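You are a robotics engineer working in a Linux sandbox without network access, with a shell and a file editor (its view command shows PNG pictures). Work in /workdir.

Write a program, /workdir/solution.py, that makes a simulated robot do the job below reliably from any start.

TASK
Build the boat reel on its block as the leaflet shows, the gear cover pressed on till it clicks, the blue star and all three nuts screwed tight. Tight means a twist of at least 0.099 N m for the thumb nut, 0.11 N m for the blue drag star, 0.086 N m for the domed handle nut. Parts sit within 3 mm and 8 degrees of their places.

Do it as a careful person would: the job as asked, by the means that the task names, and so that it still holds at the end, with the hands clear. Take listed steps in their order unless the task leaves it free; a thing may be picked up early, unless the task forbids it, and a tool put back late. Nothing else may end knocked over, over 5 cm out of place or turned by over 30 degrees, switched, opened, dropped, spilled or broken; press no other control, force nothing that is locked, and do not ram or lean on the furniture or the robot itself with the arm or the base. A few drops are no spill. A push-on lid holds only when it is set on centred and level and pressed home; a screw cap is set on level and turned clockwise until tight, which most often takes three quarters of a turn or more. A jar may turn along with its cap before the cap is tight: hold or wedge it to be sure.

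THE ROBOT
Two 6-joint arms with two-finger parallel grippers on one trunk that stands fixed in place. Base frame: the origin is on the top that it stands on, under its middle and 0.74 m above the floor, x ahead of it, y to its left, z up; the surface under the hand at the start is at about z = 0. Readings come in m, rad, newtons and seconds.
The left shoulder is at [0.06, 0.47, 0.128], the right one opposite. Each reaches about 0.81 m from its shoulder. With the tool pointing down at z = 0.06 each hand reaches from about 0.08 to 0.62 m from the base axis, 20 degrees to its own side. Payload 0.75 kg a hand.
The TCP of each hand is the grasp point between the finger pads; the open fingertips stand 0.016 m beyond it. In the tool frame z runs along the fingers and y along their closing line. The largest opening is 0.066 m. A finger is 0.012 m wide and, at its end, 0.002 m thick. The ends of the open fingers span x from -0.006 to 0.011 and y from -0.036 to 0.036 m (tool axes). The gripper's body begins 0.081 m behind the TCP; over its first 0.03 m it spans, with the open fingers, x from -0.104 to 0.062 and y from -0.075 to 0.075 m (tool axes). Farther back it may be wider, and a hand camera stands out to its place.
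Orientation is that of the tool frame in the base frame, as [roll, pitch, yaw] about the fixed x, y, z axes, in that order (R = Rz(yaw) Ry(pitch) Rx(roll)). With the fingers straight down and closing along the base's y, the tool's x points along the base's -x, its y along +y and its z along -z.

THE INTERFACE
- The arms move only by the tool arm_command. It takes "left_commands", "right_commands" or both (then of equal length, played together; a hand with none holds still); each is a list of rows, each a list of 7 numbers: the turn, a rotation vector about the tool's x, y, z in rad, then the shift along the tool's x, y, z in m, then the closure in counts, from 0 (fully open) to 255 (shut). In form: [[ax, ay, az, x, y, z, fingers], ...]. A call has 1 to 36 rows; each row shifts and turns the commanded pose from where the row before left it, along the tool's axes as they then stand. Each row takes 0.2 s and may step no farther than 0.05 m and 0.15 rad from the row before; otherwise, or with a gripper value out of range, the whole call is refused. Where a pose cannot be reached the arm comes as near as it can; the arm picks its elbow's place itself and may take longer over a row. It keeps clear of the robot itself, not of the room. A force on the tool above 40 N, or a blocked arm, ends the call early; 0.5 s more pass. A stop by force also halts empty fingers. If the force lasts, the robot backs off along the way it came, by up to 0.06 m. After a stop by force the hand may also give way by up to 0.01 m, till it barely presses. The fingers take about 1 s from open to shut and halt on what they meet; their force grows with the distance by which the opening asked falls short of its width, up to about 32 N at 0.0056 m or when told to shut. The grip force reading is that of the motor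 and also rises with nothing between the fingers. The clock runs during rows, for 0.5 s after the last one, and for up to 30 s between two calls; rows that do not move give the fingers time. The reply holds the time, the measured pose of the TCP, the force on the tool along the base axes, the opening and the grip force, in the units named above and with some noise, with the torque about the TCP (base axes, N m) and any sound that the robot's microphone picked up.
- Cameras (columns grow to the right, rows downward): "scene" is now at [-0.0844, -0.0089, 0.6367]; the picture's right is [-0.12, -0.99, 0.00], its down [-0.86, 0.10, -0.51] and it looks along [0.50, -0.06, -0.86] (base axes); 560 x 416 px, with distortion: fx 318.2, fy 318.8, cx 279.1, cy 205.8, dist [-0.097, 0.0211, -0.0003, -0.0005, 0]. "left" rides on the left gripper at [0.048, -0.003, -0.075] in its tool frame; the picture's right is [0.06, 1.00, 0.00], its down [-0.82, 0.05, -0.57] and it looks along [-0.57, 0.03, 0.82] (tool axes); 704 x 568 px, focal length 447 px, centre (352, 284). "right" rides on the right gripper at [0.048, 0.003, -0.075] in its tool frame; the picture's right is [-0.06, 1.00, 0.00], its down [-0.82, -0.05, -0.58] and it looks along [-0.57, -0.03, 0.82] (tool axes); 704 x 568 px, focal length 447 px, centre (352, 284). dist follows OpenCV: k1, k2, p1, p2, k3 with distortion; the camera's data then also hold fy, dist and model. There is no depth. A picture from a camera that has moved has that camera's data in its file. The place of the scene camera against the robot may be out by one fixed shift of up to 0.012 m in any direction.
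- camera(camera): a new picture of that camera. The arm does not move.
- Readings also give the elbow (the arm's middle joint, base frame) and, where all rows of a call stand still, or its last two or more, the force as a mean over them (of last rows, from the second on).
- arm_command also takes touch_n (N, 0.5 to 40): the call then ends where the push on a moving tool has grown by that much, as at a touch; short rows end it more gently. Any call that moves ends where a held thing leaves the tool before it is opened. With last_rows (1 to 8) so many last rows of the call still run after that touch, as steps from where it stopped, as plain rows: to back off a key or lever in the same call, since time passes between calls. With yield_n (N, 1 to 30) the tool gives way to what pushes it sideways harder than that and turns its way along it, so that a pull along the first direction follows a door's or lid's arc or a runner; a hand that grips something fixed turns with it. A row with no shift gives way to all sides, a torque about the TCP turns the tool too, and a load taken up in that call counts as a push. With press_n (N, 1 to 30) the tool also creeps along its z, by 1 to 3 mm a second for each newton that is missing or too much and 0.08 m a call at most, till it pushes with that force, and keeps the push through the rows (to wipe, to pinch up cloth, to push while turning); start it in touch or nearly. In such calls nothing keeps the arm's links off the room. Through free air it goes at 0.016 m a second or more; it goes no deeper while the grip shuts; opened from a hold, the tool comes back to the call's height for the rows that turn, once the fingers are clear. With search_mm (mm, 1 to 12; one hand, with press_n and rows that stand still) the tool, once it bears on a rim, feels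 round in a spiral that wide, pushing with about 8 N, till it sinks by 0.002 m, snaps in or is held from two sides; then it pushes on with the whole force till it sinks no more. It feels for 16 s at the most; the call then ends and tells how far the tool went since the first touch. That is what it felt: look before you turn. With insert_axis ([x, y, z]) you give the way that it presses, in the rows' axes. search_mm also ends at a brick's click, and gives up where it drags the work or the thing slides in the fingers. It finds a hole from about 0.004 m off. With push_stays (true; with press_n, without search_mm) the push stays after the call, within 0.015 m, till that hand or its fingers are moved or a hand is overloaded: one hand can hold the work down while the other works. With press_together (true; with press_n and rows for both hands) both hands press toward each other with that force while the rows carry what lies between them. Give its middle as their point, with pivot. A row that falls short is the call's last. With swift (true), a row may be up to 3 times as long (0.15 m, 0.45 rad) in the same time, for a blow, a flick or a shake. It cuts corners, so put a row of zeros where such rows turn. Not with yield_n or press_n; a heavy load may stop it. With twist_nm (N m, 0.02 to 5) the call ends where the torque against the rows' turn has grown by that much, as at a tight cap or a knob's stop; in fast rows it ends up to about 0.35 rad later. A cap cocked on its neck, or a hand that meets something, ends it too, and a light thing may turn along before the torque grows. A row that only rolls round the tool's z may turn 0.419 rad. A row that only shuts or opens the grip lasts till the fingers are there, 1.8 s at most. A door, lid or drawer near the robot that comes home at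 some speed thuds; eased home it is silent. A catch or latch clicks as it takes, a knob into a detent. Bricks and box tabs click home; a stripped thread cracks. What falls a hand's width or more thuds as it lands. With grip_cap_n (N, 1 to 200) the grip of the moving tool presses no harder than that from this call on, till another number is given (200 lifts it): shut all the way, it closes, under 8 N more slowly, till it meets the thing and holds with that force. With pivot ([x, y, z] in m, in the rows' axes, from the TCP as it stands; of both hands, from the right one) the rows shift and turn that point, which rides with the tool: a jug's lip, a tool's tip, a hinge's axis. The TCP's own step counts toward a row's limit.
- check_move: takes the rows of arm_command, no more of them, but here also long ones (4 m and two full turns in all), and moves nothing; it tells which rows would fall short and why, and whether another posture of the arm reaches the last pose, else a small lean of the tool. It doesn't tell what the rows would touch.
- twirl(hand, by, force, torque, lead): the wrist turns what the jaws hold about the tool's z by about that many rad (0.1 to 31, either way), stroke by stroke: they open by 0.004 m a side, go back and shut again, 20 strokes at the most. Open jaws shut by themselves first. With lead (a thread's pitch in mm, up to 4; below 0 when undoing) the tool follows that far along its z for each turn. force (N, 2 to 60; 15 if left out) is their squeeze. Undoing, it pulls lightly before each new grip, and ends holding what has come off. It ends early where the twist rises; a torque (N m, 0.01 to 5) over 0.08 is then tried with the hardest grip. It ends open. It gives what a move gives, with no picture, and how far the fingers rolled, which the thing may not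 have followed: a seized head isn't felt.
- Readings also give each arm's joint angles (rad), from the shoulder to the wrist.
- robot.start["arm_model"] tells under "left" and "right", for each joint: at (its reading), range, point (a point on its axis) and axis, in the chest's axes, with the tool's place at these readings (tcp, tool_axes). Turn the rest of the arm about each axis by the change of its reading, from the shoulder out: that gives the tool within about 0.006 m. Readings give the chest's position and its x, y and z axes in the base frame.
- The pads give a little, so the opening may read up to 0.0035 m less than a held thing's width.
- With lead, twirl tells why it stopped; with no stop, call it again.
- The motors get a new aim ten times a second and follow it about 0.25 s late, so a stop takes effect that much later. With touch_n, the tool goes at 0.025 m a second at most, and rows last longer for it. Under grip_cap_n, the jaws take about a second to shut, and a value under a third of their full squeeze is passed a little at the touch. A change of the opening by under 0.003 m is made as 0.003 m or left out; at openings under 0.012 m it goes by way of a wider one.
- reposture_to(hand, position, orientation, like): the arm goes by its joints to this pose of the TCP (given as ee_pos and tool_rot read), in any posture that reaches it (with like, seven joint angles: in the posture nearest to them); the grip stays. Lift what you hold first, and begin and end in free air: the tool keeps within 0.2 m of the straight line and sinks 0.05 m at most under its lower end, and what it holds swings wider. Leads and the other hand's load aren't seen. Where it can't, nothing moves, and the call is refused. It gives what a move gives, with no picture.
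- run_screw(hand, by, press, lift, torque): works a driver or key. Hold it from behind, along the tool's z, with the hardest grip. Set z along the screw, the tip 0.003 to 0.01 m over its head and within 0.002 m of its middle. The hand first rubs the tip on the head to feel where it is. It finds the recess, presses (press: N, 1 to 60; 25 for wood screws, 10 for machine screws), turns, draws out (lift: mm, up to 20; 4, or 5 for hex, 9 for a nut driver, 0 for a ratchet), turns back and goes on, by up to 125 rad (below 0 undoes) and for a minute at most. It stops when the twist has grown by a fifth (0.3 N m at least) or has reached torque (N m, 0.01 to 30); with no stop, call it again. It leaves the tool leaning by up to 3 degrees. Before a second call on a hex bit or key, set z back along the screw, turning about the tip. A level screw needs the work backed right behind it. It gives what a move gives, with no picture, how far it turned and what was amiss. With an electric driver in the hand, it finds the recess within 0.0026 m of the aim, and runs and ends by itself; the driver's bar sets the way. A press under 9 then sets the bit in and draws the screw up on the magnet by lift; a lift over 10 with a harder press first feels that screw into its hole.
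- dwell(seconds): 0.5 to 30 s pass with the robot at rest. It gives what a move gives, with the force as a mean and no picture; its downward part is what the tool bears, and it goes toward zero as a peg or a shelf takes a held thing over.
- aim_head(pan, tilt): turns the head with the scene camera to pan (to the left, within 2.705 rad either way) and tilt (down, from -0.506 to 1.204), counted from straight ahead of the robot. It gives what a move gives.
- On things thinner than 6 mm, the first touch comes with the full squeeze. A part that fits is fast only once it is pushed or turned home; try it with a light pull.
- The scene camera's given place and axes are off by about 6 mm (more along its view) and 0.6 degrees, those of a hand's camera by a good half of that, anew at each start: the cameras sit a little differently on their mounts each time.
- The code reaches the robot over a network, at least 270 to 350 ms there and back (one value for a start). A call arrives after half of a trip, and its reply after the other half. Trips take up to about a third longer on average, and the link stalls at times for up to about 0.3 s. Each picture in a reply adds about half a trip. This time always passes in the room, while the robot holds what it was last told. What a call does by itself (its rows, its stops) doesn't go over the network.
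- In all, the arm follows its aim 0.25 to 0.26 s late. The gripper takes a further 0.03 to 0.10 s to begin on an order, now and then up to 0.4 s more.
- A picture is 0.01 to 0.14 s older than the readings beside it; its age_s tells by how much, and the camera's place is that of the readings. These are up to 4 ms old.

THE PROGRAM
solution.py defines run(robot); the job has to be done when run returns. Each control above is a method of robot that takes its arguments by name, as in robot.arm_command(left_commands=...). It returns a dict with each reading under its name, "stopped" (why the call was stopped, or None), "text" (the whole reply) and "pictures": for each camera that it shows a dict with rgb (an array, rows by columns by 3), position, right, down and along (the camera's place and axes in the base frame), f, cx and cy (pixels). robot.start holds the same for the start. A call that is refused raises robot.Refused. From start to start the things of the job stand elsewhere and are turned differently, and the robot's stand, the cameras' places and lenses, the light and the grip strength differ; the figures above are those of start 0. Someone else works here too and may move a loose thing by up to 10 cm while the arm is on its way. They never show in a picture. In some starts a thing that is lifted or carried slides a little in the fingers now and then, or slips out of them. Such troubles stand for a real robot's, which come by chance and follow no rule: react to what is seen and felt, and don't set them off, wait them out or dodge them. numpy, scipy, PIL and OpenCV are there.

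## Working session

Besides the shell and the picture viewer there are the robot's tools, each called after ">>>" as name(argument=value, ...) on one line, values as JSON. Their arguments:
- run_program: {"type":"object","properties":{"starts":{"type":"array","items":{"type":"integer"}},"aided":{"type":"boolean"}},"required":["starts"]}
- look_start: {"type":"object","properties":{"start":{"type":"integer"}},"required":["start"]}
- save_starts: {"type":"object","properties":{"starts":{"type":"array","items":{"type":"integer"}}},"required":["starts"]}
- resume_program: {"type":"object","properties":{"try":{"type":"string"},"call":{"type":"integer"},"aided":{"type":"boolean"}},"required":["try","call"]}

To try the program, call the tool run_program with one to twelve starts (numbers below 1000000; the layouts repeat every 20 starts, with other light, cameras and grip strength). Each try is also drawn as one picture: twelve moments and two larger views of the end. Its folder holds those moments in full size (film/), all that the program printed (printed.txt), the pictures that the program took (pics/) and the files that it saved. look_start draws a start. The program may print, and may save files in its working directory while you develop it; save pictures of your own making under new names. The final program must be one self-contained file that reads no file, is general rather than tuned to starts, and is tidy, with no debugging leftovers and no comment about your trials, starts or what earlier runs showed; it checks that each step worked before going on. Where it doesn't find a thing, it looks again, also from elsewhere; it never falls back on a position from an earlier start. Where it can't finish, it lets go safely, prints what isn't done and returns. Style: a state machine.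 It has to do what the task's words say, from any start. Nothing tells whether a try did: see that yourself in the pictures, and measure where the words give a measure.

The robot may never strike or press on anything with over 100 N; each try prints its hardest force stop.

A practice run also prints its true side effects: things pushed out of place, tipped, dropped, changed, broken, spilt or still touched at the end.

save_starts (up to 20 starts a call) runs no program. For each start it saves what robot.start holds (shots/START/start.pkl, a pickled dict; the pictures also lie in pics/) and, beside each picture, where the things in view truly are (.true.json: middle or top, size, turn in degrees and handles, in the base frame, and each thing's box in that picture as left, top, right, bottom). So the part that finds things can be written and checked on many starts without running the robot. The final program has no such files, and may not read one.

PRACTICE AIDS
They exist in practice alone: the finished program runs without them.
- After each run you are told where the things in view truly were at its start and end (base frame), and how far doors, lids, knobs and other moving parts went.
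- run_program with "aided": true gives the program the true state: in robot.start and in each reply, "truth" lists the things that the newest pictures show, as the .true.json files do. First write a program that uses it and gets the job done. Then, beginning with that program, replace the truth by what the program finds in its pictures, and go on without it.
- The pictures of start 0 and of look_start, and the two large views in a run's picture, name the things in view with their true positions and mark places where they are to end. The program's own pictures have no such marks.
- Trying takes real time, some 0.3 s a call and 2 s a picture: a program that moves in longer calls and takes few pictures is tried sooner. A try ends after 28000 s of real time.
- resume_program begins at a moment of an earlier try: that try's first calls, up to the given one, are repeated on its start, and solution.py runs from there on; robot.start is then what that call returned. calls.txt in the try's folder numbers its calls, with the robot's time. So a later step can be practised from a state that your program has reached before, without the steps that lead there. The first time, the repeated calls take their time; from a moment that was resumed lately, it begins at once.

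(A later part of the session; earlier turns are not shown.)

```bash
cd /workdir; cat src/80_job.py; cat solution.py dev/x3.py dev/job.py dev/lib.py dev/harness.py
```

```text
# ---------------------------------------------------------------- the job, as a state machine

State = enum.Enum("State", "SET_UP SEARCH CHOOSE PICK CARRY SET_DOWN FIT PRESS SCREW CHECK RECOVER FINISH END")

PATIENCE = 10


class Job:
    """Each state is a method that gives the next state. Trouble in any of them leads to RECOVER."""

    def __init__(self, robot):
        self.robot, self.cell = robot, None
        self.todo, self.awkward = list(SEATS), None
        self.hand, self.plan, self.grasp = None, None, None
        self.views, self.hints, self.lost_at = [], [], None
        self.troubles, self.picks, self.carries, self.shun = 0, 0, 0, []

    def run(self):
        state = State.SET_UP
        while state is not State.END:
            try:
                state = getattr(self, state.name.lower())()
            except (Trouble, self.robot.Refused) as trouble:
                print(f"{state.name}: {trouble}")
                self.troubles += 1
                state = State.END if state is State.FINISH else State.RECOVER if self.troubles < PATIENCE else State.FINISH
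        left = [seat.kind for seat in self.todo]
        print("Not done: " + ", ".join(left) if left else "The reel is built.")

    def set_up(self):
        """Find the board, and learn the errors of both arms and their cameras."""
        cell = Cell(self.robot)
        cell.find_board()
        self.views = [view for arm in cell.arms for view in cell.calibrate(arm)]
        self.cell, self.hints = cell, [(kind, [kind.stand]) for kind in cell.missing if kind.stand]
        return State.SEARCH

    def search(self):
        """Look for the parts whose place is not known; a second time more thoroughly."""
        for thorough in (False, True):
            search = Search(self.cell, self.lost_at, thorough)
            for view in self.views:
                search.study(view)
            for kind, poses in self.hints:
                if kind in self.cell.missing:
                    search.expect(kind, poses)
            search.run()
            self.views = []
            if not self.cell.missing or (self.awkward is not None and self.loose(self.todo[0])):
                break
        self.hints, self.lost_at = [], None
        return State.CHOOSE

    def loose(self, seat):
        return [part for part in self.cell.parts if part.kind.name == seat.kind and not part.seat]

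    def choose(self):
        """Decide on the next part and how to take it."""
        cell, self.hand = self.cell, None
        if not self.todo:
            return State.FINISH
        seat, gone = self.todo[0], [part for part in cell.parts if part.doubts >= 2 and not part.seat]
        if gone:
            self.lost_at = gone[0].pose.p
            cell.lose(gone[0])
            return State.SEARCH
        if not self.loose(seat):
            raise Trouble(f"the {seat.kind} is not to be found")
        if self.awkward is None:
            self.awkward = [part for part in cell.parts if cell.hard_to_get_later(part)]
        while self.awkward:
            part = self.awkward.pop()
            if part in cell.parts and self.plan_for([part], cell.seat_for(part), straight=False):
                return State.PICK
        for part in self.loose(seat):
            state = self.go_on_from_pin(part, seat)
            if state:
                return state
        self.picks += 1
        if self.picks > 14 or not self.plan_for(self.loose(seat), seat):
            raise Trouble(f"there is no way to take the {seat.kind}")
        return State.PICK

    def plan_for(self, parts, seat, straight=True):
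        """Plan for the easiest of the parts. Tells whether there is a way."""
        cell, options = self.cell, []
        for part in parts:
            plan = Plan(cell.arms, cell.terrain(part), part.kind, seat, cell.place_of(seat), straight)
            grasp = plan.grasp(part.pose, self.shun)
            options += [(plan, grasp, part)] * bool(grasp)
        if options:
            self.plan, self.grasp, part = min(options, key=lambda option: option[0].cost)
            self.hand = Handling(cell, self.grasp[0], part)
        return bool(options)

    def go_on_from_pin(self, part, seat):
        """The state to go on with if the part is far enough down its pin already."""
        cell, fastened = self.cell, part.kind.torque or part.kind.name == "gear cover"
        if not cell.sits_on(part, seat, seat.leave + SEATED if fastened else SEATED):
            return None
        part.hand_to(cell.frame)
        if not fastened:
            return self.mounted(part)
        self.hand = Handling(cell, min(cell.arms, key=lambda arm: upright(arm, part.pose(part.kind.grip), TIP * UP)[0]), part)
        self.hand.seat = seat
        return State.SCREW if part.kind.torque else State.PRESS

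    def pick(self):
        self.carries = 0
        self.hand.pick(*self.grasp[1:])
        return State.CARRY

    def carry(self):
        """Bring the part over its pin, or over a place from where it can be taken better."""
        hand = self.hand
        self.carries += 1
        self.plan.straight &= self.carries < 4
        way = self.plan.destination(hand.arm, hand.part.place.value.inv())
        if not way or self.carries > 6:
            hand.put_back()
            raise Trouble(f"the {hand.kind.name} lay badly in the fingers")
        hand.seat, hand.target = way
        if not hand.carry(hand.seat.top + 2 * MM if hand.seat else 4 * MM):
            return State.CARRY
        return State.FIT if hand.seat else State.SET_DOWN

    def set_down(self):
        self.hand.set_down()
        return State.CHOOSE

    def fit(self):
        hand = self.hand
        hand.centre(hand.seat.top + 2 * MM)
        hand.slide_on()
        return State.SCREW if hand.kind.torque else State.PRESS if hand.kind.name == "gear cover" else State.CHECK

    def press(self):
        self.hand.snap_on()
        return State.CHECK

    def screw(self):
        self.hand.screw()
        return State.CHECK

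    def check(self):
        """Let go, and count the part as mounted once it is seen on its seat."""
        self.hand.leave_seated()
        return self.mounted(self.hand.part)

    def mounted(self, part):
        part.seat = self.todo.pop(0)
        self.troubles, self.picks, self.shun = 0, 0, []
        for arm in self.cell.arms:
            arm.clicked = False
        return State.CHOOSE

    def recover(self):
        """Go on with a part that is still in the hand; otherwise get clear and look for it anew."""
        cell, hand = self.cell, self.hand
        if not cell:
            return State.SET_UP
        if not hand:
            return State.SEARCH
        arm, part = hand.arm, hand.part
        if part.carrier is arm:
            arm.grip(0)
        if hand.held:
            hand.lift_off()
            if hand.firm:
                return State.CARRY
            hand.put_back()
        self.hand, self.lost_at = None, part.pose(part.kind.middle)
        if hand.origin and part.carrier is None and np.linalg.norm(arm.pose.p - hand.origin.p) < 0.01:
            self.shun.append((arm, hand.origin.R))
        self.hints = [(part.kind, poses) for poses in hand.hints() if np.linalg.norm((poses[0].p - part.pose.p)[:2]) < 0.04]
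        cell.lose(part)
        hand.withdraw()
        return State.SEARCH

    def finish(self):
        """Empty the hands and take them away."""
        hand = self.hand
        if hand and hand.held:
            hand.lift_off()
            hand.put_back()
        elif hand:
            hand.withdraw()
        if self.cell and self.cell.working:
            self.cell.travel(self.cell.working, self.cell.parking(self.cell.working))
        return State.END


def run(robot):
    Job(robot).run()
import sys; sys.path.insert(0,'/workdir/dev')
import os; os.environ["OMP_NUM_THREADS"]=os.environ["OPENBLAS_NUM_THREADS"]="1"
import lib, harness
exec(open('/workdir/dev/x3.py').read(),lib.__dict__)
exec(open('/workdir/dev/job.py').read(),lib.__dict__)
def run(robot):
    sys.stdout=sys.stderr=open("log.txt","w",buffering=1)
    lib.job(harness.Recorder(robot))
exec(open('/workdir/dev/truthpose.py').read())
import time
def true_things(cell):
    T=cell.robot.camera(camera='scene').get('truth')
    if T is None: return []
    T=T['things'] if isinstance(T,dict) else T
    if not hasattr(cell,'B'):
        D=[t for t in T if t['name']=='steel drag disc']
        if not D: return []
        cell.B=np.array(D[0]['centre'])*[1,1,0]-[.085,0,0]
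    return [dict(t,centre=np.array(t['centre'])-cell.B) for t in T]
NSHOT=[0]; JOB=[None]
def now(cell): return max(a.reply['t'] for a in cell.arms)
def kn(p): return p.kind.name if hasattr(p,'kind') else 'leaflet'
_look=Cell.look
def look(cell,arm):
    h=JOB[0].hand if JOB[0] else None; focus=h.part if h and h.part in cell.parts else None; before=arm.pose; pb=focus.place.value if focus else None
    v=_look(cell,arm); bs=cell.bodies(); NSHOT[0]+=1; v.n=NSHOT[0]; tag=sys._getframe(2 if sys._getframe(1).f_code.co_name=='look' else 1).f_code.co_name
    im=draw(v,[Edges(v,b,bs,3) for b in ([cell.frame,focus] if focus else bs)],scale=1); label(im,f'{NSHOT[0]} {tag}'); Image.fromarray(im).save(f'L{NSHOT[0]:03d}.jpg',quality=85)
    print(f'    look {NSHOT[0]} {tag} {arm.side[0]}: arm',(arm.pose.minus(before)[:3]*1e3).round(1),('%s %s %s sup %.2f/%d'%('held' if focus.carrier is arm else 'free',kn(focus).replace(' ','_'),(focus.place.value.minus(pb)*([1e3]*3+[1/DEG]*3)).round(1),*v.support[focus]) if focus in v.support else ''),'frame %.2f/%d'%v.support[cell.frame],'ABSENT '+str(['%s %.2f/%d'%(kn(p),*v.support[p]) for p in v.absent]) if v.absent else '')
    return v
Cell.look=look
def show(s): return '%s@%s t%.0f w%.2f e%.1f'%(s.kind.name,(s.middle*1e3).round(),s.pose.tilt/DEG,s.worth,s.evidence)
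_note=Search.note
def snote(self,found,views):
    top=sorted(found,key=lambda s:-s.evidence); top=top[:1]+[s for s in top if s.differs(top[0])][:1]
    print('  note t=%.0f look %d:'%(now(self.cell),NSHOT[0]),sys._getframe(1).f_code.co_name,*[show(s)+' |' for s in top],(self.examined[-1][0]*1e3).round() if not top and self.examined else ''); _note(self,found,views)
Search.note=snote
def compare(cell):
    for t in true_things(cell):
        if t['name'] in NAMES:
            P=[p for p in cell.parts if p.kind.name==NAMES[t['name']]]
            if not P: print('  CMP MISSING',t['name'],t['centre']*1e3,t['tilt']); continue
            p=min(P,key=lambda p:np.linalg.norm(p.pose(p.kind.middle)-t['centre'])); d=(p.pose(p.kind.middle)-t['centre'])*1e3
            if np.linalg.norm(d)>3.5 or (abs(p.pose.tilt-t['tilt'])>.1 and not p.kind.two_ended): print('  CMP OFF',t['name'],t['centre']*1e3,d.round(1),round(p.pose.tilt/DEG),round(t['tilt']/DEG))
def hnote(h,tag):
    arm=h.arm; r=arm.reply; s=arm.side; rel=h.offset
    print(f'  {tag}: t={r["t"]:.0f} gap %.1f'%(arm.gap*1e3),'Mz %.2f'%r[s+'_moment'][2],'Fz %.0f'%r[s+'_ft_force'][2],'part %s tilt %.1f yaw %.1f'%((rel.p*1e3).round(1),rel.tilt/DEG,rel.yaw/DEG),'tip',(h.place.inv()(arm.pose(TIP*UP))*1e3).round(1),'lean %.0f roll %.2f'%(math.acos(-arm.pose.R[2,2])/DEG,arm.roll),(r['stopped'] or '')[:70],*[l for l in r['text'].split('\n') if 'heard' in l or 'out of reach' in l])
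def noted(name):
    f=getattr(Handling,name)
    def g(h,*a,**k):
        try: return f(h,*a,**k)
        finally: hnote(h,name+' '+' '.join('%.1f'%(x*1e3 if abs(x)<1 else x) for x in a if isinstance(x,(int,float))))
    setattr(Handling,name,g)
for _n in ('close','pick','carry','centre','lower','press','_stroke','refind','leave_seated','set_down','put_back'): noted(_n)
def stated(name):
    f=getattr(Job,name)
    def g(j):
        JOB[0]=j; h=j.hand
        if name in('search','choose') and j.cell and getattr(j.robot,'n',0):
            j.saved_n=j.robot.n+getattr(j,'n0',0); j.saved_state=name; j.saved_shot=NSHOT[0]; j.plan=None; g0=j.cell.ground; j.cell.ground=None; vs=j.views
            pickle.dump(j,open(f'ck{j.saved_n}.pkl','wb')); j.cell.ground=g0
        print(f'{name.upper()} {h.kind.name+" "+h.arm.side if h and name!="choose" else j.todo[0].kind if j.todo else ""} t={now(j.cell) if j.cell else 0:.0f} call {getattr(j.robot,"n",0)+getattr(j,"n0",0)} cpu {time.process_time():.0f} real {time.time()-T0:.0f}'+(f' cost {j.plan.cost:.1f} from {(h.part.pose.p*1e3).round()} tilt {h.part.pose.tilt/DEG:.0f}' if name=='pick' else '')+(' | '+str(h.arm.reply['stopped']) if name=='recover' and h else ''))
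        r=f(j)
        if name=='search': print('  missing',[k.name for k in j.cell.missing]); compare(j.cell)
        return r
    setattr(Job,name,g)
for _n in State:
    if _n is not State.END: stated(_n.name.lower())
T0=time.time()
def resume(robot,path):
    j=pickle.load(open(glob.glob('/workdir/runs/'+path+'.pkl')[0],'rb')); j.robot=j.cell.robot=robot; j.n0=j.saved_n; NSHOT[0]=j.saved_shot; j.cell.map_ground()
    for a in j.cell.arms: a.robot=robot
    K=make_kinds()
    for k in j.cell.kinds.values(): k.__dict__.update({a:b for a,b in K[k.name].__dict__.items()})
    for p in j.cell.parts: p.shape=p.kind.shape
    j.todo=list(SEATS[len(SEATS)-len(j.todo):]); j.set_up=lambda:State[j.saved_state.upper()]
    Job.__getstate__=lambda s:{k:v for k,v in s.__dict__.items() if k!='set_up'}
    j.run()
def job(robot):
    try: run(robot)
    except Exception:
        import traceback; traceback.print_exc()
"""Loads the parts of the program into one namespace for offline work."""
import glob,os,json,pickle,sys
for _f in sorted(glob.glob('/workdir/src/*.py')): exec(compile(open(_f).read(),_f,'exec'))
from PIL import Image
np.set_printoptions(precision=2,suppress=True,linewidth=220,legacy="1.25")
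def loadpic(png):
    d=json.load(open(png[:-4]+'.json')); d['rgb']=np.array(Image.open(png).convert('RGB')); return d
def draw(view,edges,scale=2,crop=None,spread=1.0):
    im=np.clip(view.rgb,0,255).astype(np.uint8).copy(); im[~view.free]//=2
    x0,y0,x1,y1=crop or (0,0,view.width,view.height)
    im=cv2.resize(im[y0:y1,x0:x1],None,fx=scale,fy=scale,interpolation=cv2.INTER_CUBIC)
    for e in edges:
        if not len(e.points): continue
        m,w,world,_=e.match(view.pose,e.body.pose,spread)
        px=view.project(world)[0]
        for p,ww in zip(px,w/np.maximum(e.weights,1e-6)):
            c=((p-[x0,y0]+0.5)*scale-0.5)*16
            cv2.circle(im,(int(c[0]),int(c[1])),16,(0,255,0) if ww>0.5 else (255,0,255),-1,cv2.LINE_AA,4)
    return im
def tile(ims,cols,out='/workdir/pics/m.png'):
    h=max(i.shape[0] for i in ims);w=max(i.shape[1] for i in ims)
    W=np.zeros((h*((len(ims)+cols-1)//cols),w*cols,3),np.uint8)
    for k,i in enumerate(ims): W[k//cols*h:k//cols*h+i.shape[0],k%cols*w:k%cols*w+i.shape[1]]=i
    Image.fromarray(W).save(out)
def label(im,t): cv2.putText(im,str(t),(3,14),cv2.FONT_HERSHEY_SIMPLEX,0.5,(255,255,0),1,cv2.LINE_AA); return im
def ortho(view,pose,x0,x1,y0,y1,z,s=6,grid=10,gamma=0.7):
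    """Top view in a part's axes (mm): picture right = -y, up = +x."""
    Y,X=np.meshgrid(np.arange(y1,y0,-1/s),np.arange(x1,x0,-1/s))
    P=pose(np.stack([X,Y,np.full_like(X,z)],-1)*MM)
    im=view.sample(view.project(P)[0]); im=(255*(np.clip(im,0,255)/255)**gamma).astype(np.uint8).copy()
    for x in range(int(np.ceil(x0/grid))*grid,int(x1)+1,grid):
        cv2.putText(im,str(x),(0,int((x1-x)*s)+3),0,0.35,(255,255,0))
        for y in range(int(np.ceil(y0/grid))*grid,int(y1)+1,grid): cv2.circle(im,(int(round((y1-y)*s)),int(round((x1-x)*s))),1,(0,255,0),-1)
    for y in range(int(np.ceil(y0/grid))*grid,int(y1)+1,grid): cv2.putText(im,str(y),(int((y1-y)*s)-8,im.shape[0]-3),0,0.35,(255,255,0))
    return im
def plot(series,title='',w=560,h=260,lines=False):
    """series: list of (x,y[,colour])"""
    im=np.full((h,w,3),255,np.uint8); X=np.concatenate([s[0] for s in series]);Y=np.concatenate([s[1] for s in series])
    x0,x1,y0,y1=X.min(),X.max()+1e-9,Y.min(),Y.max()+1e-9
    fx=lambda x:int(40+(x-x0)/(x1-x0)*(w-50)); fy=lambda y:int(h-18-(y-y0)/(y1-y0)*(h-30))
    def ticks(a,b):
        s=10**np.floor(np.log10((b-a)/3)); s*=[1,2,5,10][np.searchsorted([1.5,3,7],(b-a)/5/s)]; return np.arange(np.ceil(a/s)*s,b,s)
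    for t in ticks(x0,x1): cv2.line(im,(fx(t),0),(fx(t),h-16),(220,)*3); cv2.putText(im,'%g'%round(t,6),(fx(t)-8,h-4),0,.35,(0,0,0))
    for t in ticks(y0,y1): cv2.line(im,(36,fy(t)),(w,fy(t)),(220,)*3); cv2.putText(im,'%g'%round(t,6),(2,fy(t)+3),0,.35,(0,0,0))
    for k,s in enumerate(series):
        c=[(200,0,0),(0,0,220),(0,150,0),(200,120,0),(150,0,150),(0,150,150)][k%6]; P=[(fx(a),fy(b)) for a,b in zip(s[0],s[1])]
        for p in P: cv2.circle(im,p,2,c,-1)
        if lines: cv2.polylines(im,[np.array(P)],False,c,1,cv2.LINE_AA)
    cv2.putText(im,title,(44,12),0,.45,(0,0,0)); return im
"""Development only: records all calls, replays them offline."""
import pickle, copy, numpy as np, cv2, os
def pack(r):
    r=dict(r)
    if r.get('pictures'): r['pictures']={k:dict(v,rgb=cv2.imencode('.png',np.ascontiguousarray(v['rgb']),[cv2.IMWRITE_PNG_COMPRESSION,1])[1]) for k,v in r['pictures'].items()}
    return r
def unpack(r):
    r=dict(r)
    if r.get('pictures'): r['pictures']={k:dict(v,rgb=cv2.imdecode(v['rgb'],1)) for k,v in r['pictures'].items()}
    return r
class Recorder:
    def __init__(s,robot,name='rec.pkl'):
        s._r=robot; s.start=robot.start; s.Refused=robot.Refused; s._f=open(name,'wb'); s.n=0; s.note('start',{},pack(robot.start))
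    def note(s,name,kw,r): pickle.dump((name,kw,r),s._f); s._f.flush()
    def __getattr__(s,name):
        if name.startswith('_'): raise AttributeError(name)
        def f(**kw):
            r=getattr(s._r,name)(**kw); s.n+=1; s.note(name,kw,pack(r)); return r
        return f
    def __reduce__(s): return (str,('robot',))
def records(path):
    f=open(path,'rb')
    while True:
        try: yield pickle.load(f)
        except EOFError: return
class End(Exception): pass
class Replay:
    """Gives back the recorded replies; calls are matched by name in order."""
    class Refused(Exception): pass
        s.L=[l for l in records(path) if l[0]!='note']; s.start=unpack(s.L[0][2]); s.n=0
    def note(s,*a): pass
    def __getattr__(s,name):
        if name.startswith('_'): raise AttributeError(name)
        def f(**kw):
            if s.n+1>=len(s.L): raise End()
            if name=='camera':
                while s.L[s.n+1][0]!='camera':
                    s.n+=1
                    if s.n+1>=len(s.L): raise End()
            elif s.L[s.n+1][0]=='camera':
                return next(l[2] for l in s.L[s.n::-1] if l[0]!='camera')
            s.n+=1; return unpack(s.L[s.n][2])
        return f
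    def __reduce__(s): return (str,('robot',))
```

```bash
cd /workdir; cat dev/replay.py; cat tools/strokes.py; for s in 21 23 24 27 30 12; do echo == $s; awk '/^SCREW drag star/{f=1} /^CHECK/{f=0} f' runs/032_start$s/log.txt | grep -E "_stroke|close" | tail -9 | cut -c1-150; done
```

```text
import sys,time,os; sys.path.insert(0,'/workdir/dev')
import lib, harness
from lib import *
os.makedirs('/workdir/ck/rp',exist_ok=True); os.chdir('/workdir/ck/rp')
exec(open('/workdir/dev/x3.py').read(),lib.__dict__); exec(open('/workdir/dev/job.py').read(),lib.__dict__)
def replay(run):
    try: lib.job(harness.Replay(glob.glob(f'/workdir/runs/{run}')[0]+'/rec.pkl'))
    except harness.End: pass
import sys,glob,re
for d in sorted(glob.glob(f'/workdir/runs/{sys.argv[1]}*')):
    out=None; roll=None
    for l in open(d+'/log.txt'):
        m=re.match(r'(\w+) (.*?) (left|right) t=',l)
        if m and m[1]=='SCREW': out=[d.split('start')[1],m[2][:5],m[3][0]]; tot=0
        elif out and m: print(*out); out=None
        r=re.search(r'roll (-?[\d.]+)',l)
        if out and l.startswith('  _stroke'):
            tw=float(l.split()[1][:-1]); a=float(r[1])-roll; tot+=a; z=re.search(r'part \[ *\S+ +\S+ +(\S+) *\]',l)[1]
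            if 'stopped' in l or a<1: out.append('%s%d:%.0f°%s'%('[%.1ft z%s] '%(tot/6.283,z) if not any('[' in o for o in out) or a>1 else '',tw,a*57.3,'!' if 'torque' in l else 'X' if 'stopped' in l else ''))
        if out and l.startswith('  close'):
            mz=float(re.search(r'Mz (\S+)',l)[1])
            if abs(mz)>.12: out.append('(Mz %.2f)'%mz)
        if r: roll=float(r[1])
== 21
  _stroke 143.0: t=1602 gap 41.1 Mz 0.00 Fz 8 part [-0.2  0.1  1.1] tilt 0.3 yaw 138.6 tip [-4.3 -1.3  1. ] lean 1 roll 2.79 
  close : t=1616 gap 42.5 Mz 0.02 Fz -0 part [-0.3  0.   1. ] tilt 0.4 yaw 142.1 tip [-2.5  3.4 -1.3] lean 0 roll -2.27 
  _stroke 143.0: t=1624 gap 42.5 Mz -0.21 Fz 4 part [-0.3  0.   0.7] tilt 0.4 yaw 6.1 tip [ 4.1 -0.2 -1.9] lean 1 roll 0.10 stopped in row 19 (right h
  close : t=1633 gap 41.4 Mz 0.02 Fz 1 part [-0.1  0.2  1.1] tilt 0.4 yaw 6.4 tip [4.6 1.4 0.9] lean 2 roll 0.03 
  _stroke 143.0: t=1635 gap 41.4 Mz -0.22 Fz 10 part [-0.1  0.2  1.1] tilt 0.4 yaw 3.8 tip [4.9 1.2 0.7] lean 2 roll 0.07 stopped in row 3 (right hand
  close : t=1645 gap 41.4 Mz -0.03 Fz -1 part [-0.1  0.3  1. ] tilt 0.4 yaw 5.5 tip [ 5.2  1.4 -0.2] lean 2 roll 0.06 
  _stroke 231.0: t=1646 gap 41.4 Mz -0.20 Fz 4 part [-0.1  0.3  1. ] tilt 0.4 yaw 2.7 tip [ 5.   1.1 -0.3] lean 1 roll 0.11 stopped in row 3 (right ha
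  close : t=1651 gap 41.4 Mz 0.03 Fz -0 part [-0.   0.3  1. ] tilt 0.4 yaw 2.7 tip [ 5.1  1.6 -0.1] lean 1 roll 0.09 
  _stroke 231.0: t=1652 gap 41.4 Mz -0.07 Fz 6 part [-0.   0.3  1. ] tilt 0.4 yaw -0.9 tip [ 5.   1.1 -0.1] lean 1 roll 0.15 stopped in row 4 (right h
== 23
  _stroke 143.0: t=1989 gap 41.0 Mz 0.06 Fz 0 part [-0.2  0.1  1. ] tilt 0.2 yaw 119.5 tip [-4.8  0.3  0.2] lean 0 roll 2.75 
  close : t=2002 gap 41.0 Mz -0.01 Fz -0 part [-0.3  0.1  1. ] tilt 0.1 yaw 123.8 tip [-1.5  4.8  0.4] lean 0 roll -2.29 
  _stroke 143.0: t=2008 gap 41.0 Mz -0.13 Fz -4 part [-0.3  0.1  0.6] tilt 0.1 yaw -1.6 tip [ 4.  -1.4  0.2] lean 0 roll -0.12 stopped in row 17 (righ
  close : t=2017 gap 41.3 Mz 0.04 Fz 2 part [-0.1  0.2  0.9] tilt 0.3 yaw 0.2 tip [5.3 1.3 1.2] lean 1 roll -0.21 
  _stroke 143.0: t=2019 gap 41.3 Mz -0.01 Fz 3 part [-0.1  0.2  0.9] tilt 0.3 yaw -0.5 tip [5.2 1.  1.2] lean 1 roll -0.20 stopped in row 3 (right han
  close : t=2026 gap 42.5 Mz 0.11 Fz 2 part [0.1 0.3 0.8] tilt 0.2 yaw 0.3 tip [ 4.8  2.3 -1.7] lean 1 roll -0.26 
  _stroke 231.0: t=2027 gap 42.5 Mz -0.16 Fz -2 part [0.1 0.3 0.8] tilt 0.2 yaw -0.8 tip [ 4.5  1.8 -1.7] lean 0 roll -0.24 stopped in row 3 (right ha
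  close : t=2035 gap 41.5 Mz 0.31 Fz -0 part [0.1 0.3 0.8] tilt 0.3 yaw 0.3 tip [ 5.1  1.9 -0.1] lean 1 roll -0.23 
  _stroke 231.0: t=2036 gap 41.5 Mz -0.04 Fz -1 part [0.1 0.3 0.8] tilt 0.3 yaw -0.3 tip [ 5.   1.3 -0.1] lean 0 roll -0.22 stopped in row 3 (right ha
== 24
  _stroke 143.0: t=2110 gap 41.2 Mz 0.05 Fz 0 part [-0.3  0.1  1. ] tilt 0.6 yaw 128.2 tip [-4.8  0.  -0.3] lean 0 roll 2.37 
  close : t=2127 gap 41.5 Mz 0.02 Fz -0 part [-0.2  0.   1.2] tilt 0.7 yaw 133.0 tip [-2.6  4.2  0.2] lean 1 roll -2.69 
  _stroke 143.0: t=2134 gap 41.2 Mz -0.27 Fz 0 part [-0.2  0.   0.8] tilt 0.7 yaw 4.4 tip [ 4.5 -0.2 -0.3] lean 0 roll -0.46 stopped in row 18 (right 
  close : t=2144 gap 41.2 Mz 0.02 Fz -0 part [-0.1  0.2  0.9] tilt 0.2 yaw 4.8 tip [ 4.9  2.1 -0.1] lean 1 roll -0.54 
  _stroke 143.0: t=2146 gap 41.2 Mz 0.05 Fz 1 part [-0.1  0.2  0.9] tilt 0.2 yaw 0.4 tip [ 5.   1.5 -0.1] lean 0 roll -0.46 stopped in row 3 (right ha
  close : t=2151 gap 41.2 Mz 0.13 Fz -0 part [-0.   0.3  0.9] tilt 0.2 yaw 0.6 tip [5.1 1.7 0.3] lean 0 roll -0.47 
  _stroke 231.0: t=2152 gap 41.2 Mz -0.12 Fz -0 part [-0.   0.3  0.9] tilt 0.2 yaw -0.4 tip [5.1 0.9 0.2] lean 0 roll -0.46 stopped in row 3 (right ha
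  close : t=2157 gap 41.2 Mz 0.07 Fz 1 part [-0.   0.3  0.8] tilt 0.1 yaw 0.7 tip [5.1 1.5 0.5] lean 0 roll -0.47 
  _stroke 231.0: t=2159 gap 41.2 Mz -0.01 Fz 1 part [-0.   0.3  0.8] tilt 0.1 yaw 0.1 tip [5.2 1.2 0.4] lean 0 roll -0.45 stopped in row 3 (right hand
== 27
  _stroke 143.0: t=1638 gap 41.2 Mz 0.00 Fz -2 part [-0.2  0.   1. ] tilt 0.3 yaw 135.3 tip [-4.5 -0.9 -0.2] lean 0 roll 2.75 
  close : t=1653 gap 41.4 Mz -0.01 Fz -0 part [-0.3  0.   1. ] tilt 0.2 yaw 143.4 tip [-2.5  4.   0.6] lean 0 roll -2.24 
  _stroke 143.0: t=1659 gap 41.2 Mz -0.11 Fz -1 part [-0.3  0.   0.6] tilt 0.2 yaw 2.0 tip [ 4.4 -1.3 -0.1] lean 0 roll 0.22 stopped in row 20 (right 
  close : t=1665 gap 41.2 Mz -0.08 Fz 0 part [-0.1  0.1  1.1] tilt 0.2 yaw -0.1 tip [5.1 2.1 0.3] lean 1 roll 0.05 
  _stroke 143.0: t=1666 gap 41.2 Mz -0.19 Fz 4 part [-0.1  0.1  1. ] tilt 0.2 yaw -3.2 tip [5.1 1.2 0.5] lean 0 roll 0.11 stopped in row 3 (right hand
  close : t=1675 gap 41.8 Mz 0.32 Fz 0 part [-0.1  0.2  0.9] tilt 0.1 yaw -0.2 tip [5.1 1.1 0.1] lean 0 roll 0.12 
  _stroke 231.0: t=1677 gap 41.6 Mz -0.13 Fz 5 part [-0.1  0.2  0.9] tilt 0.1 yaw -1.0 tip [4.8 0.6 0. ] lean 0 roll 0.14 stopped in row 3 (right hand
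  close : t=1681 gap 41.6 Mz 0.09 Fz 4 part [-0.1  0.2  0.9] tilt 0.1 yaw -0.3 tip [ 4.9  0.7 -0. ] lean 0 roll 0.13 
  _stroke 231.0: t=1682 gap 41.4 Mz -0.03 Fz -1 part [-0.1  0.2  0.9] tilt 0.1 yaw -1.0 tip [ 4.9  0.5 -0. ] lean 0 roll 0.14 stopped in row 3 (right 
== 30
  _stroke 143.0: t=1556 gap 41.4 Mz 0.02 Fz 0 part [ 0.  -0.   1.7] tilt 0.3 yaw -136.2 tip [-3.2  2.4  2.3] lean 3 roll 2.14 
  close : t=1568 gap 42.1 Mz 0.01 Fz 1 part [ 0.  -0.   1.8] tilt 0.1 yaw -133.9 tip [2.2 4.1 0.7] lean 3 roll -2.89 
  _stroke 143.0: t=1577 gap 41.4 Mz -0.20 Fz 3 part [ 0.  -0.   1.2] tilt 0.1 yaw -12.8 tip [-3.8 -0.9  0.2] lean 3 roll 1.26 stopped in row 32 (right
  close : t=1591 gap 41.4 Mz 0.13 Fz 0 part [ 0.  -0.   1.1] tilt 0.5 yaw -10.3 tip [1.8 5.1 1.4] lean 3 roll -2.54 
  _stroke 143.0: t=1592 gap 41.4 Mz 0.02 Fz 8 part [ 0.  -0.   1.1] tilt 0.5 yaw -13.0 tip [2.1 4.9 1.2] lean 3 roll -2.50 stopped in row 3 (right han
  close : t=1598 gap 42.3 Mz 0.00 Fz -0 part [0.1 0.  1. ] tilt 0.5 yaw -14.0 tip [ 1.7  5.7 -3.7] lean 3 roll -2.54 
  _stroke 231.0: t=1599 gap 42.3 Mz -0.22 Fz 9 part [0.1 0.  1. ] tilt 0.5 yaw -16.0 tip [ 2.4  5.1 -3.5] lean 3 roll -2.51 stopped in row 3 (right ha
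  close : t=1608 gap 41.4 Mz -0.05 Fz 0 part [-0.   0.1  0.9] tilt 0.5 yaw -14.0 tip [2.7 4.3 0.7] lean 3 roll -2.48 
  _stroke 231.0: t=1609 gap 41.4 Mz -0.01 Fz 8 part [-0.   0.1  0.9] tilt 0.5 yaw -14.8 tip [2.9 4.2 0.7] lean 3 roll -2.46 stopped in row 3 (right ha
== 12
  _stroke 143.0: t=2093 gap 41.1 Mz 0.01 Fz -1 part [-0.1  0.2  0.9] tilt 0.5 yaw 80.6 tip [-3.1  3.5  0.2] lean 0 roll 2.74 
  close : t=2105 gap 40.9 Mz 0.02 Fz 0 part [-0.2  0.2  0.9] tilt 0.2 yaw 84.1 tip [2.6 4.2 0.5] lean 0 roll -2.35 
  _stroke 143.0: t=2110 gap 40.9 Mz -0.26 Fz -4 part [-0.2  0.2  0.7] tilt 0.2 yaw -6.2 tip [ 3.6 -2.8  0.1] lean 0 roll -0.78 stopped in row 13 (righ
  close : t=2120 gap 41.3 Mz 0.31 Fz -0 part [0.  0.2 1. ] tilt 0.2 yaw 0.0 tip [ 4.9 -0.3  0.6] lean 1 roll -0.88 
  _stroke 143.0: t=2121 gap 41.3 Mz 0.01 Fz 8 part [0.  0.2 1. ] tilt 0.2 yaw -0.6 tip [ 4.8 -0.7  0.7] lean 0 roll -0.87 stopped in row 3 (right hand
  close : t=2127 gap 42.4 Mz 0.17 Fz 2 part [0.1 0.3 0.9] tilt 0.4 yaw -0.2 tip [ 4.5  2.  -2.1] lean 1 roll -0.97 
  _stroke 231.0: t=2129 gap 42.4 Mz -0.14 Fz -1 part [0.1 0.3 0.9] tilt 0.4 yaw -1.3 tip [ 4.2  1.4 -2.1] lean 0 roll -0.94 stopped in row 3 (right ha
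  close : t=2138 gap 41.5 Mz 0.07 Fz 0 part [0.  0.3 0.9] tilt 0.4 yaw -0.0 tip [ 5.1  1.2 -0.4] lean 0 roll -0.93 
  _stroke 231.0: t=2139 gap 41.5 Mz -0.08 Fz -1 part [0.  0.3 0.9] tilt 0.4 yaw -0.6 tip [ 5.1  1.1 -0.5] lean 0 roll -0.92 stopped in row 3 (right ha
```

```bash
cd /workdir; awk '/^PICK gear cover/{f=1} /^PICK sleeve/{f=0} f' runs/032_start22/log.txt | cut -c1-170 | tail -32; for s in 21 23 24 27 30 12 26 39 5; do awk '/^FIT gear cover/{f=1} /^PICK sleeve/{f=0} f' runs/032_start$s/log.txt | grep -E "^  (lower|press|leave)" | tail -3| cut -c1-150; done; ls runs/032_start22 | grep -v "^L"
```

```text
PICK gear cover right t=5786 call 1786 cpu 484 real 5589 cost 4.0 from [ -83. -303.   -0.] tilt 0
    look 661 reach r: arm [ 0.2  0.4 -0.1] free gear_cover [-0.  0.  0. -0. -0.  0.] sup 0.77/110 frame 0.00/0 
    look 662 reach r: arm [0.1 0.2 0.1] free gear_cover [ 0.  0.  0. -0. -0.  0.] sup 0.89/111 frame 0.00/0 
    look 663 pick r: arm [0.3 0.  0. ] free gear_cover [-0.  0.  0. -0. -0.  0.] sup 0.91/112 frame 0.00/0 
  close : t=5808 gap 46.2 Mz -0.04 Fz 2 part [ -82.9 -302.9   -0.1] tilt 0.2 yaw -109.5 tip [ -82.8 -302.3   16. ] lean 3 roll -1.90 
    look 664 pick r: arm [-0.  0.  0.] held gear_cover [ 0.  -0.4 -0.2 -0.6  0.1  0.1] sup 0.94/100 frame 0.00/0 
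    look 665 pick r: arm [-0.   0.1 -0. ] held gear_cover [-0.1 -0.1 -0.1  0.2 -0.3  0.1] sup 0.93/100 frame 0.00/0 
  pick : t=5812 gap 46.2 Mz 0.01 Fz -7 part [ -82.  -300.3   26.8] tilt 0.3 yaw -109.8 tip [ -82.  -300.3   42.6] lean 4 roll -1.91 
CARRY gear cover right t=5812 call 1798 cpu 485 real 5615
    look 666 carry r: arm [ 0.1  0.1 -0.1] held gear_cover [ 0.1 -0.  -0.  -0.   0.2  0.1] sup 0.97/99 frame 0.79/81 
    look 667 carry r: arm [-0.1  0.1 -0.1] held gear_cover [ 0. -0.  0.  0. -0.  0.] sup 0.97/99 frame 0.80/85 
  carry 58.0: t=5826 gap 46.2 Mz 0.08 Fz 3 part [ 0.4  0.7 54.9] tilt 0.3 yaw -0.1 tip [ 0.4  0.7 70.7] lean 3 roll 2.71 
FIT gear cover right t=5826 call 1803 cpu 486 real 5634
    look 668 centre r: arm [-0.1 -0.   0.1] held gear_cover [-0. -0. -0.  0. -0.  0.] sup 0.98/99 frame 0.80/82 
  centre 58.0: t=5832 gap 46.2 Mz 0.07 Fz -3 part [-0.2 -0.1 57.6] tilt 0.2 yaw -0.0 tip [-0.2 -0.1 73.4] lean 3 roll 2.71 
  lower 51.0: t=5836 gap 46.2 Mz -0.06 Fz 0 part [ 0.   1.2 53.1] tilt 0.2 yaw -0.0 tip [-0.1  1.1 68.9] lean 4 roll 2.71 
  lower 2.0: t=5840 gap 46.2 Mz 0.07 Fz 4 part [0.  1.5 5.5] tilt 0.2 yaw 0.3 tip [ 0.   1.4 21.3] lean 4 roll 2.70 
    look 669 press r: arm [ 0.2 -0.1 -0.2] held gear_cover [-0.8 -0.1 -0.3  0.2 -1.5 -0.5] sup 0.98/87 frame 0.81/68 
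  press 6.0: t=5858 gap 46.2 Mz 0.02 Fz 11 part [-0.4  1.1  1.9] tilt 1.1 yaw -0.3 tip [-0.7  1.5 17.4] lean 5 roll 2.73 
PRESS gear cover right t=5858 call 1811 cpu 487 real 5708
    look 670 press r: arm [0.2 0.  0.1] held gear_cover [-0.4 -0.3 -0.9  0.9 -0.3 -0.2] sup 0.99/88 frame 0.80/67 
  press 20.0: t=5862 gap 46.2 Mz 0.13 Fz 24 part [0.1 0.6 0.8] tilt 0.6 yaw -0.4 tip [ 0.   1.2 15.6] lean 6 roll 2.73  heard: snap
CHECK gear cover right t=5862 call 1813 cpu 487 real 5723
    look 671 leave_seated r: arm [0.1 0.  0.1] free gear_cover [-1.2  0.2 -0.   0.3 -2.4  2. ] sup 0.45/96 frame 0.59/69 ABSENT ['side plate 0.29/59', 'thumb nut 0.22/17'
  leave_seated : t=5868 gap 61.9 Mz 0.00 Fz -13 part [-1.2  0.2 -0. ] tilt 2.4 yaw 2.4 tip [-11.8   1.7  13.7] lean 3 roll 2.72 
CHOOSE sleeve t=5868 call 1816 cpu 487 real 5739
  lower 2.0: t=1304 gap 46.2 Mz 0.04 Fz 5 part [0.2 0.3 3. ] tilt 0.3 yaw -0.3 tip [0.3 1.6 8.4] lean 20 roll 2.62 
  press 20.0: t=1308 gap 44.9 Mz 0.19 Fz 23 part [ 0.3  5.5 -4.7] tilt 13.6 yaw 0.8 tip [0.4 6.8 1.2] lean 22 roll 2.60  heard: snap
  leave_seated : t=1313 gap 53.0 Mz -0.05 Fz -8 part [-0.1  0.3  0.8] tilt 0.4 yaw 1.0 tip [ 3.4  6.8 12.7] lean 21 roll 2.61 
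  lower 2.0: t=1659 gap 46.1 Mz 0.01 Fz 5 part [-0.5  0.4  1.9] tilt 0.3 yaw -0.3 tip [-0.5 -0.5  9.1] lean 1 roll 2.88 
  press 20.0: t=1663 gap 46.1 Mz -0.06 Fz 24 part [0.2 0.6 0.9] tilt 0.2 yaw -0.0 tip [ 0.1 -0.3  7.9] lean 1 roll 2.88  heard: snap
  leave_seated : t=1669 gap 61.2 Mz 0.00 Fz -6 part [0.2 0.3 0.7] tilt 0.2 yaw -0.2 tip [ 0.6  0.6 25.9] lean 1 roll 2.87 
  lower 2.0: t=1792 gap 46.2 Mz 0.02 Fz 5 part [ 0.4 -0.3  3.4] tilt 0.1 yaw -0.1 tip [ 0.4 -0.6 10.2] lean 10 roll 2.85 
  press 20.0: t=1796 gap 46.2 Mz 0.05 Fz 26 part [0.1 0.6 0.9] tilt 0.5 yaw -0.2 tip [-0.   0.3  7.2] lean 11 roll 2.85  heard: snap
  leave_seated : t=1801 gap 61.1 Mz 0.00 Fz -7 part [-0.   0.3  0.6] tilt 0.1 yaw 0.5 tip [ 0.5 -0.4 26.6] lean 10 roll 2.86 
  lower 2.0: t=1270 gap 46.1 Mz 0.08 Fz 5 part [-0.2  0.5  1.8] tilt 0.1 yaw -0.1 tip [-0.3 -1.2  8.7] lean 0 roll 2.94 
  press 20.0: t=1274 gap 46.1 Mz 0.12 Fz 25 part [0.2 0.6 0.7] tilt 0.2 yaw -0.0 tip [ 0.1 -0.6  6.8] lean 1 roll 2.94  heard: snap
  leave_seated : t=1280 gap 61.0 Mz 0.00 Fz -6 part [0.1 0.4 0.8] tilt 0.1 yaw -0.0 tip [ 4.   1.7 17.1] lean 1 roll 2.93 
  lower 2.0: t=1244 gap 46.0 Mz 0.07 Fz 5 part [-0.5  0.8  4.1] tilt 0.5 yaw 0.3 tip [-0.5  1.6 11.9] lean 20 roll 2.81 
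  press 20.0: t=1248 gap 44.4 Mz 0.12 Fz 23 part [-0.4  6.8 -5.4] tilt 17.4 yaw -0.2 tip [0.1 8.5 1.3] lean 23 roll 2.80  heard: snap
  leave_seated : t=1257 gap 53.4 Mz -0.08 Fz -6 part [-0.   0.4  0.8] tilt 0.7 yaw -0.3 tip [-1.1  5.5 15.4] lean 24 roll 2.80 
  lower 2.0: t=1774 gap 46.2 Mz -0.01 Fz 4 part [-0.1 -0.3  2.1] tilt 0.3 yaw 0.3 tip [-0.2 -1.3 10.4] lean 0 roll 2.92 
  press 20.0: t=1778 gap 45.6 Mz 0.03 Fz 21 part [0.1 0.2 0.6] tilt 0.3 yaw 0.6 tip [0.  1.7 5.6] lean 1 roll 2.92  heard: snap
  leave_seated : t=1783 gap 61.5 Mz 0.02 Fz -6 part [0.1 0.2 0.9] tilt 0.4 yaw 0.6 tip [ 3.7 -1.1 17.8] lean 0 roll 2.92 
  lower 2.0: t=1273 gap 46.2 Mz -0.01 Fz 4 part [-0.5 -0.2  3.3] tilt 0.1 yaw -0.2 tip [-0.5  3.1 10.3] lean 0 roll -2.86 
  press 20.0: t=1277 gap 46.2 Mz -0.01 Fz 22 part [-0.   0.1  0.3] tilt 0.3 yaw -0.1 tip [0.1 1.3 3. ] lean 2 roll -2.86  heard: snap
  leave_seated : t=1282 gap 61.1 Mz 0.00 Fz -5 part [0.2 0.1 0.8] tilt 0.6 yaw 0.3 tip [ 6.4  2.1 18. ] lean 1 roll -2.87 
  lower 2.0: t=1516 gap 46.1 Mz 0.03 Fz 6 part [-0.5 -0.2  1.8] tilt 0.3 yaw -0.2 tip [-0.5  0.5  7.4] lean 10 roll 2.59 
  press 20.0: t=1519 gap 46.0 Mz 0.10 Fz 23 part [0.  0.5 0.8] tilt 0.4 yaw 0.2 tip [0.  1.4 5.2] lean 11 roll 2.58  heard: snap
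  leave_seated : t=1525 gap 61.0 Mz -0.05 Fz -6 part [0.  0.2 0.7] tilt 0.1 yaw 0.4 tip [ 0.4  2.6 23.9] lean 11 roll 2.60 
  lower 2.0: t=1239 gap 46.1 Mz 0.03 Fz 3 part [0.  0.2 2.8] tilt 0.3 yaw -0.1 tip [-0.1 -0.  10.2] lean 10 roll 2.66 
  press 20.0: t=1242 gap 46.1 Mz 0.16 Fz 25 part [0.1 0.4 0.7] tilt 0.5 yaw -0.0 tip [-0.   0.6  7.2] lean 11 roll 2.66  heard: snap
  leave_seated : t=1248 gap 60.9 Mz -0.04 Fz -6 part [-0.1  0.3  0.5] tilt 0.2 yaw 0.3 tip [ 2.8  0.6 17.4] lean 10 roll 2.67 
calls.txt
ck104.pkl
ck1178.pkl
ck134.pkl
ck1461.pkl
ck166.pkl
ck1701.pkl
ck1727.pkl
ck1747.pkl
ck1753.pkl
ck1786.pkl
ck1816.pkl
ck1845.pkl
ck1967.pkl
ck1984.pkl
ck1990.pkl
ck2014.pkl
ck2020.pkl
ck2048.pkl
ck2152.pkl
ck284.pkl
ck396.pkl
ck43.pkl
ck430.pkl
ck579.pkl
ck609.pkl
ck69.pkl
ck897.pkl
film
film.png
log.txt
pics
printed.txt
rec.pkl
solution.py
```

```bash
cd /workdir; grep -A14 "^CHECK gear cover" runs/032_start22/log.txt | cut -c1-260; python tools/L.py 032_start22 670 671 676 678; cat tools/L.py
```

```text
CHECK gear cover right t=5862 call 1813 cpu 487 real 5723
    look 671 leave_seated r: arm [0.1 0.  0.1] free gear_cover [-1.2  0.2 -0.   0.3 -2.4  2. ] sup 0.45/96 frame 0.59/69 ABSENT ['side plate 0.29/59', 'thumb nut 0.22/17', 'thumb nut 0.33/13']
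  leave_seated : t=5868 gap 61.9 Mz 0.00 Fz -13 part [-1.2  0.2 -0. ] tilt 2.4 yaw 2.4 tip [-11.8   1.7  13.7] lean 3 roll 2.72 
CHOOSE sleeve t=5868 call 1816 cpu 487 real 5739
PICK sleeve right t=5868 call 1816 cpu 487 real 5739 cost 1.0 from [  13. -262.   14.] tilt 0
    look 672 reach r: arm [0.3 0.1 0.1] free sleeve [-0.  0.  0. -0.  0.  0.] sup 0.94/49 frame 0.00/0 
    look 673 reach r: arm [-0.2 -0.2 -0.5] free sleeve [-0.  0.  0. -0.  0.  0.] sup 0.93/55 frame 0.00/0 
    look 674 pick r: arm [0.2 0.2 0.1] free sleeve [-0.  0.  0.  0.  0. -0.] sup 0.93/60 frame 0.00/0 
  close : t=5891 gap 12.6 Mz -0.05 Fz 3 part [  13.2 -262.1   13.7] tilt 0.1 yaw 45.3 tip [  15.7 -260.4   19.3] lean 1 roll -0.13 
    look 675 pick r: arm [ 0.  0. -0.] held sleeve [ 0.  -0.5 -0.1  0.   1.  -0. ] sup 0.95/41 frame 0.00/0 
    look 676 pick r: arm [ 0.1 -0.1 -0.2] held sleeve [-0.  -0.  -0.1 -0.  -1.   0. ] sup 0.86/40 frame 0.00/0 
  pick : t=5894 gap 12.6 Mz -0.04 Fz -7 part [  14.3 -262.3   39.5] tilt 0.0 yaw 45.2 tip [  16.4 -260.3   44.7] lean 1 roll -0.13 
CARRY sleeve right t=5894 call 1830 cpu 489 real 5773
    look 677 carry r: arm [-0.2  0.2 -0.1] held sleeve [-0.1  0.  -0.1  0.6 -0.4  0. ] sup 0.89/41 frame 0.82/87 ABSENT ['gear cover 0.26/94']
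    look 678 carry r: arm [ 0.1 -0.1  0. ] held sleeve [ 0.1 -0.1 -0.3  0.  -0.1  0. ] sup 0.92/41 frame 0.81/83 ABSENT ['gear cover 0.26/90']
import sys,glob; from PIL import Image
run=sys.argv[1]; d=sorted(glob.glob(f'/workdir/runs/{run}*'))[-1]; ns=[int(a) for a in sys.argv[2:]]
ims=[Image.open(f'{d}/L{n:03d}.jpg').crop((102,60,602,500)) for n in ns]; c=min(len(ims),3); W=Image.new('RGB',(500*c,440*((len(ims)+c-1)//c)))
for k,i in enumerate(ims): W.paste(i,(k%c*500,k//c*440))
W.save('/workdir/pics/m.png')
```

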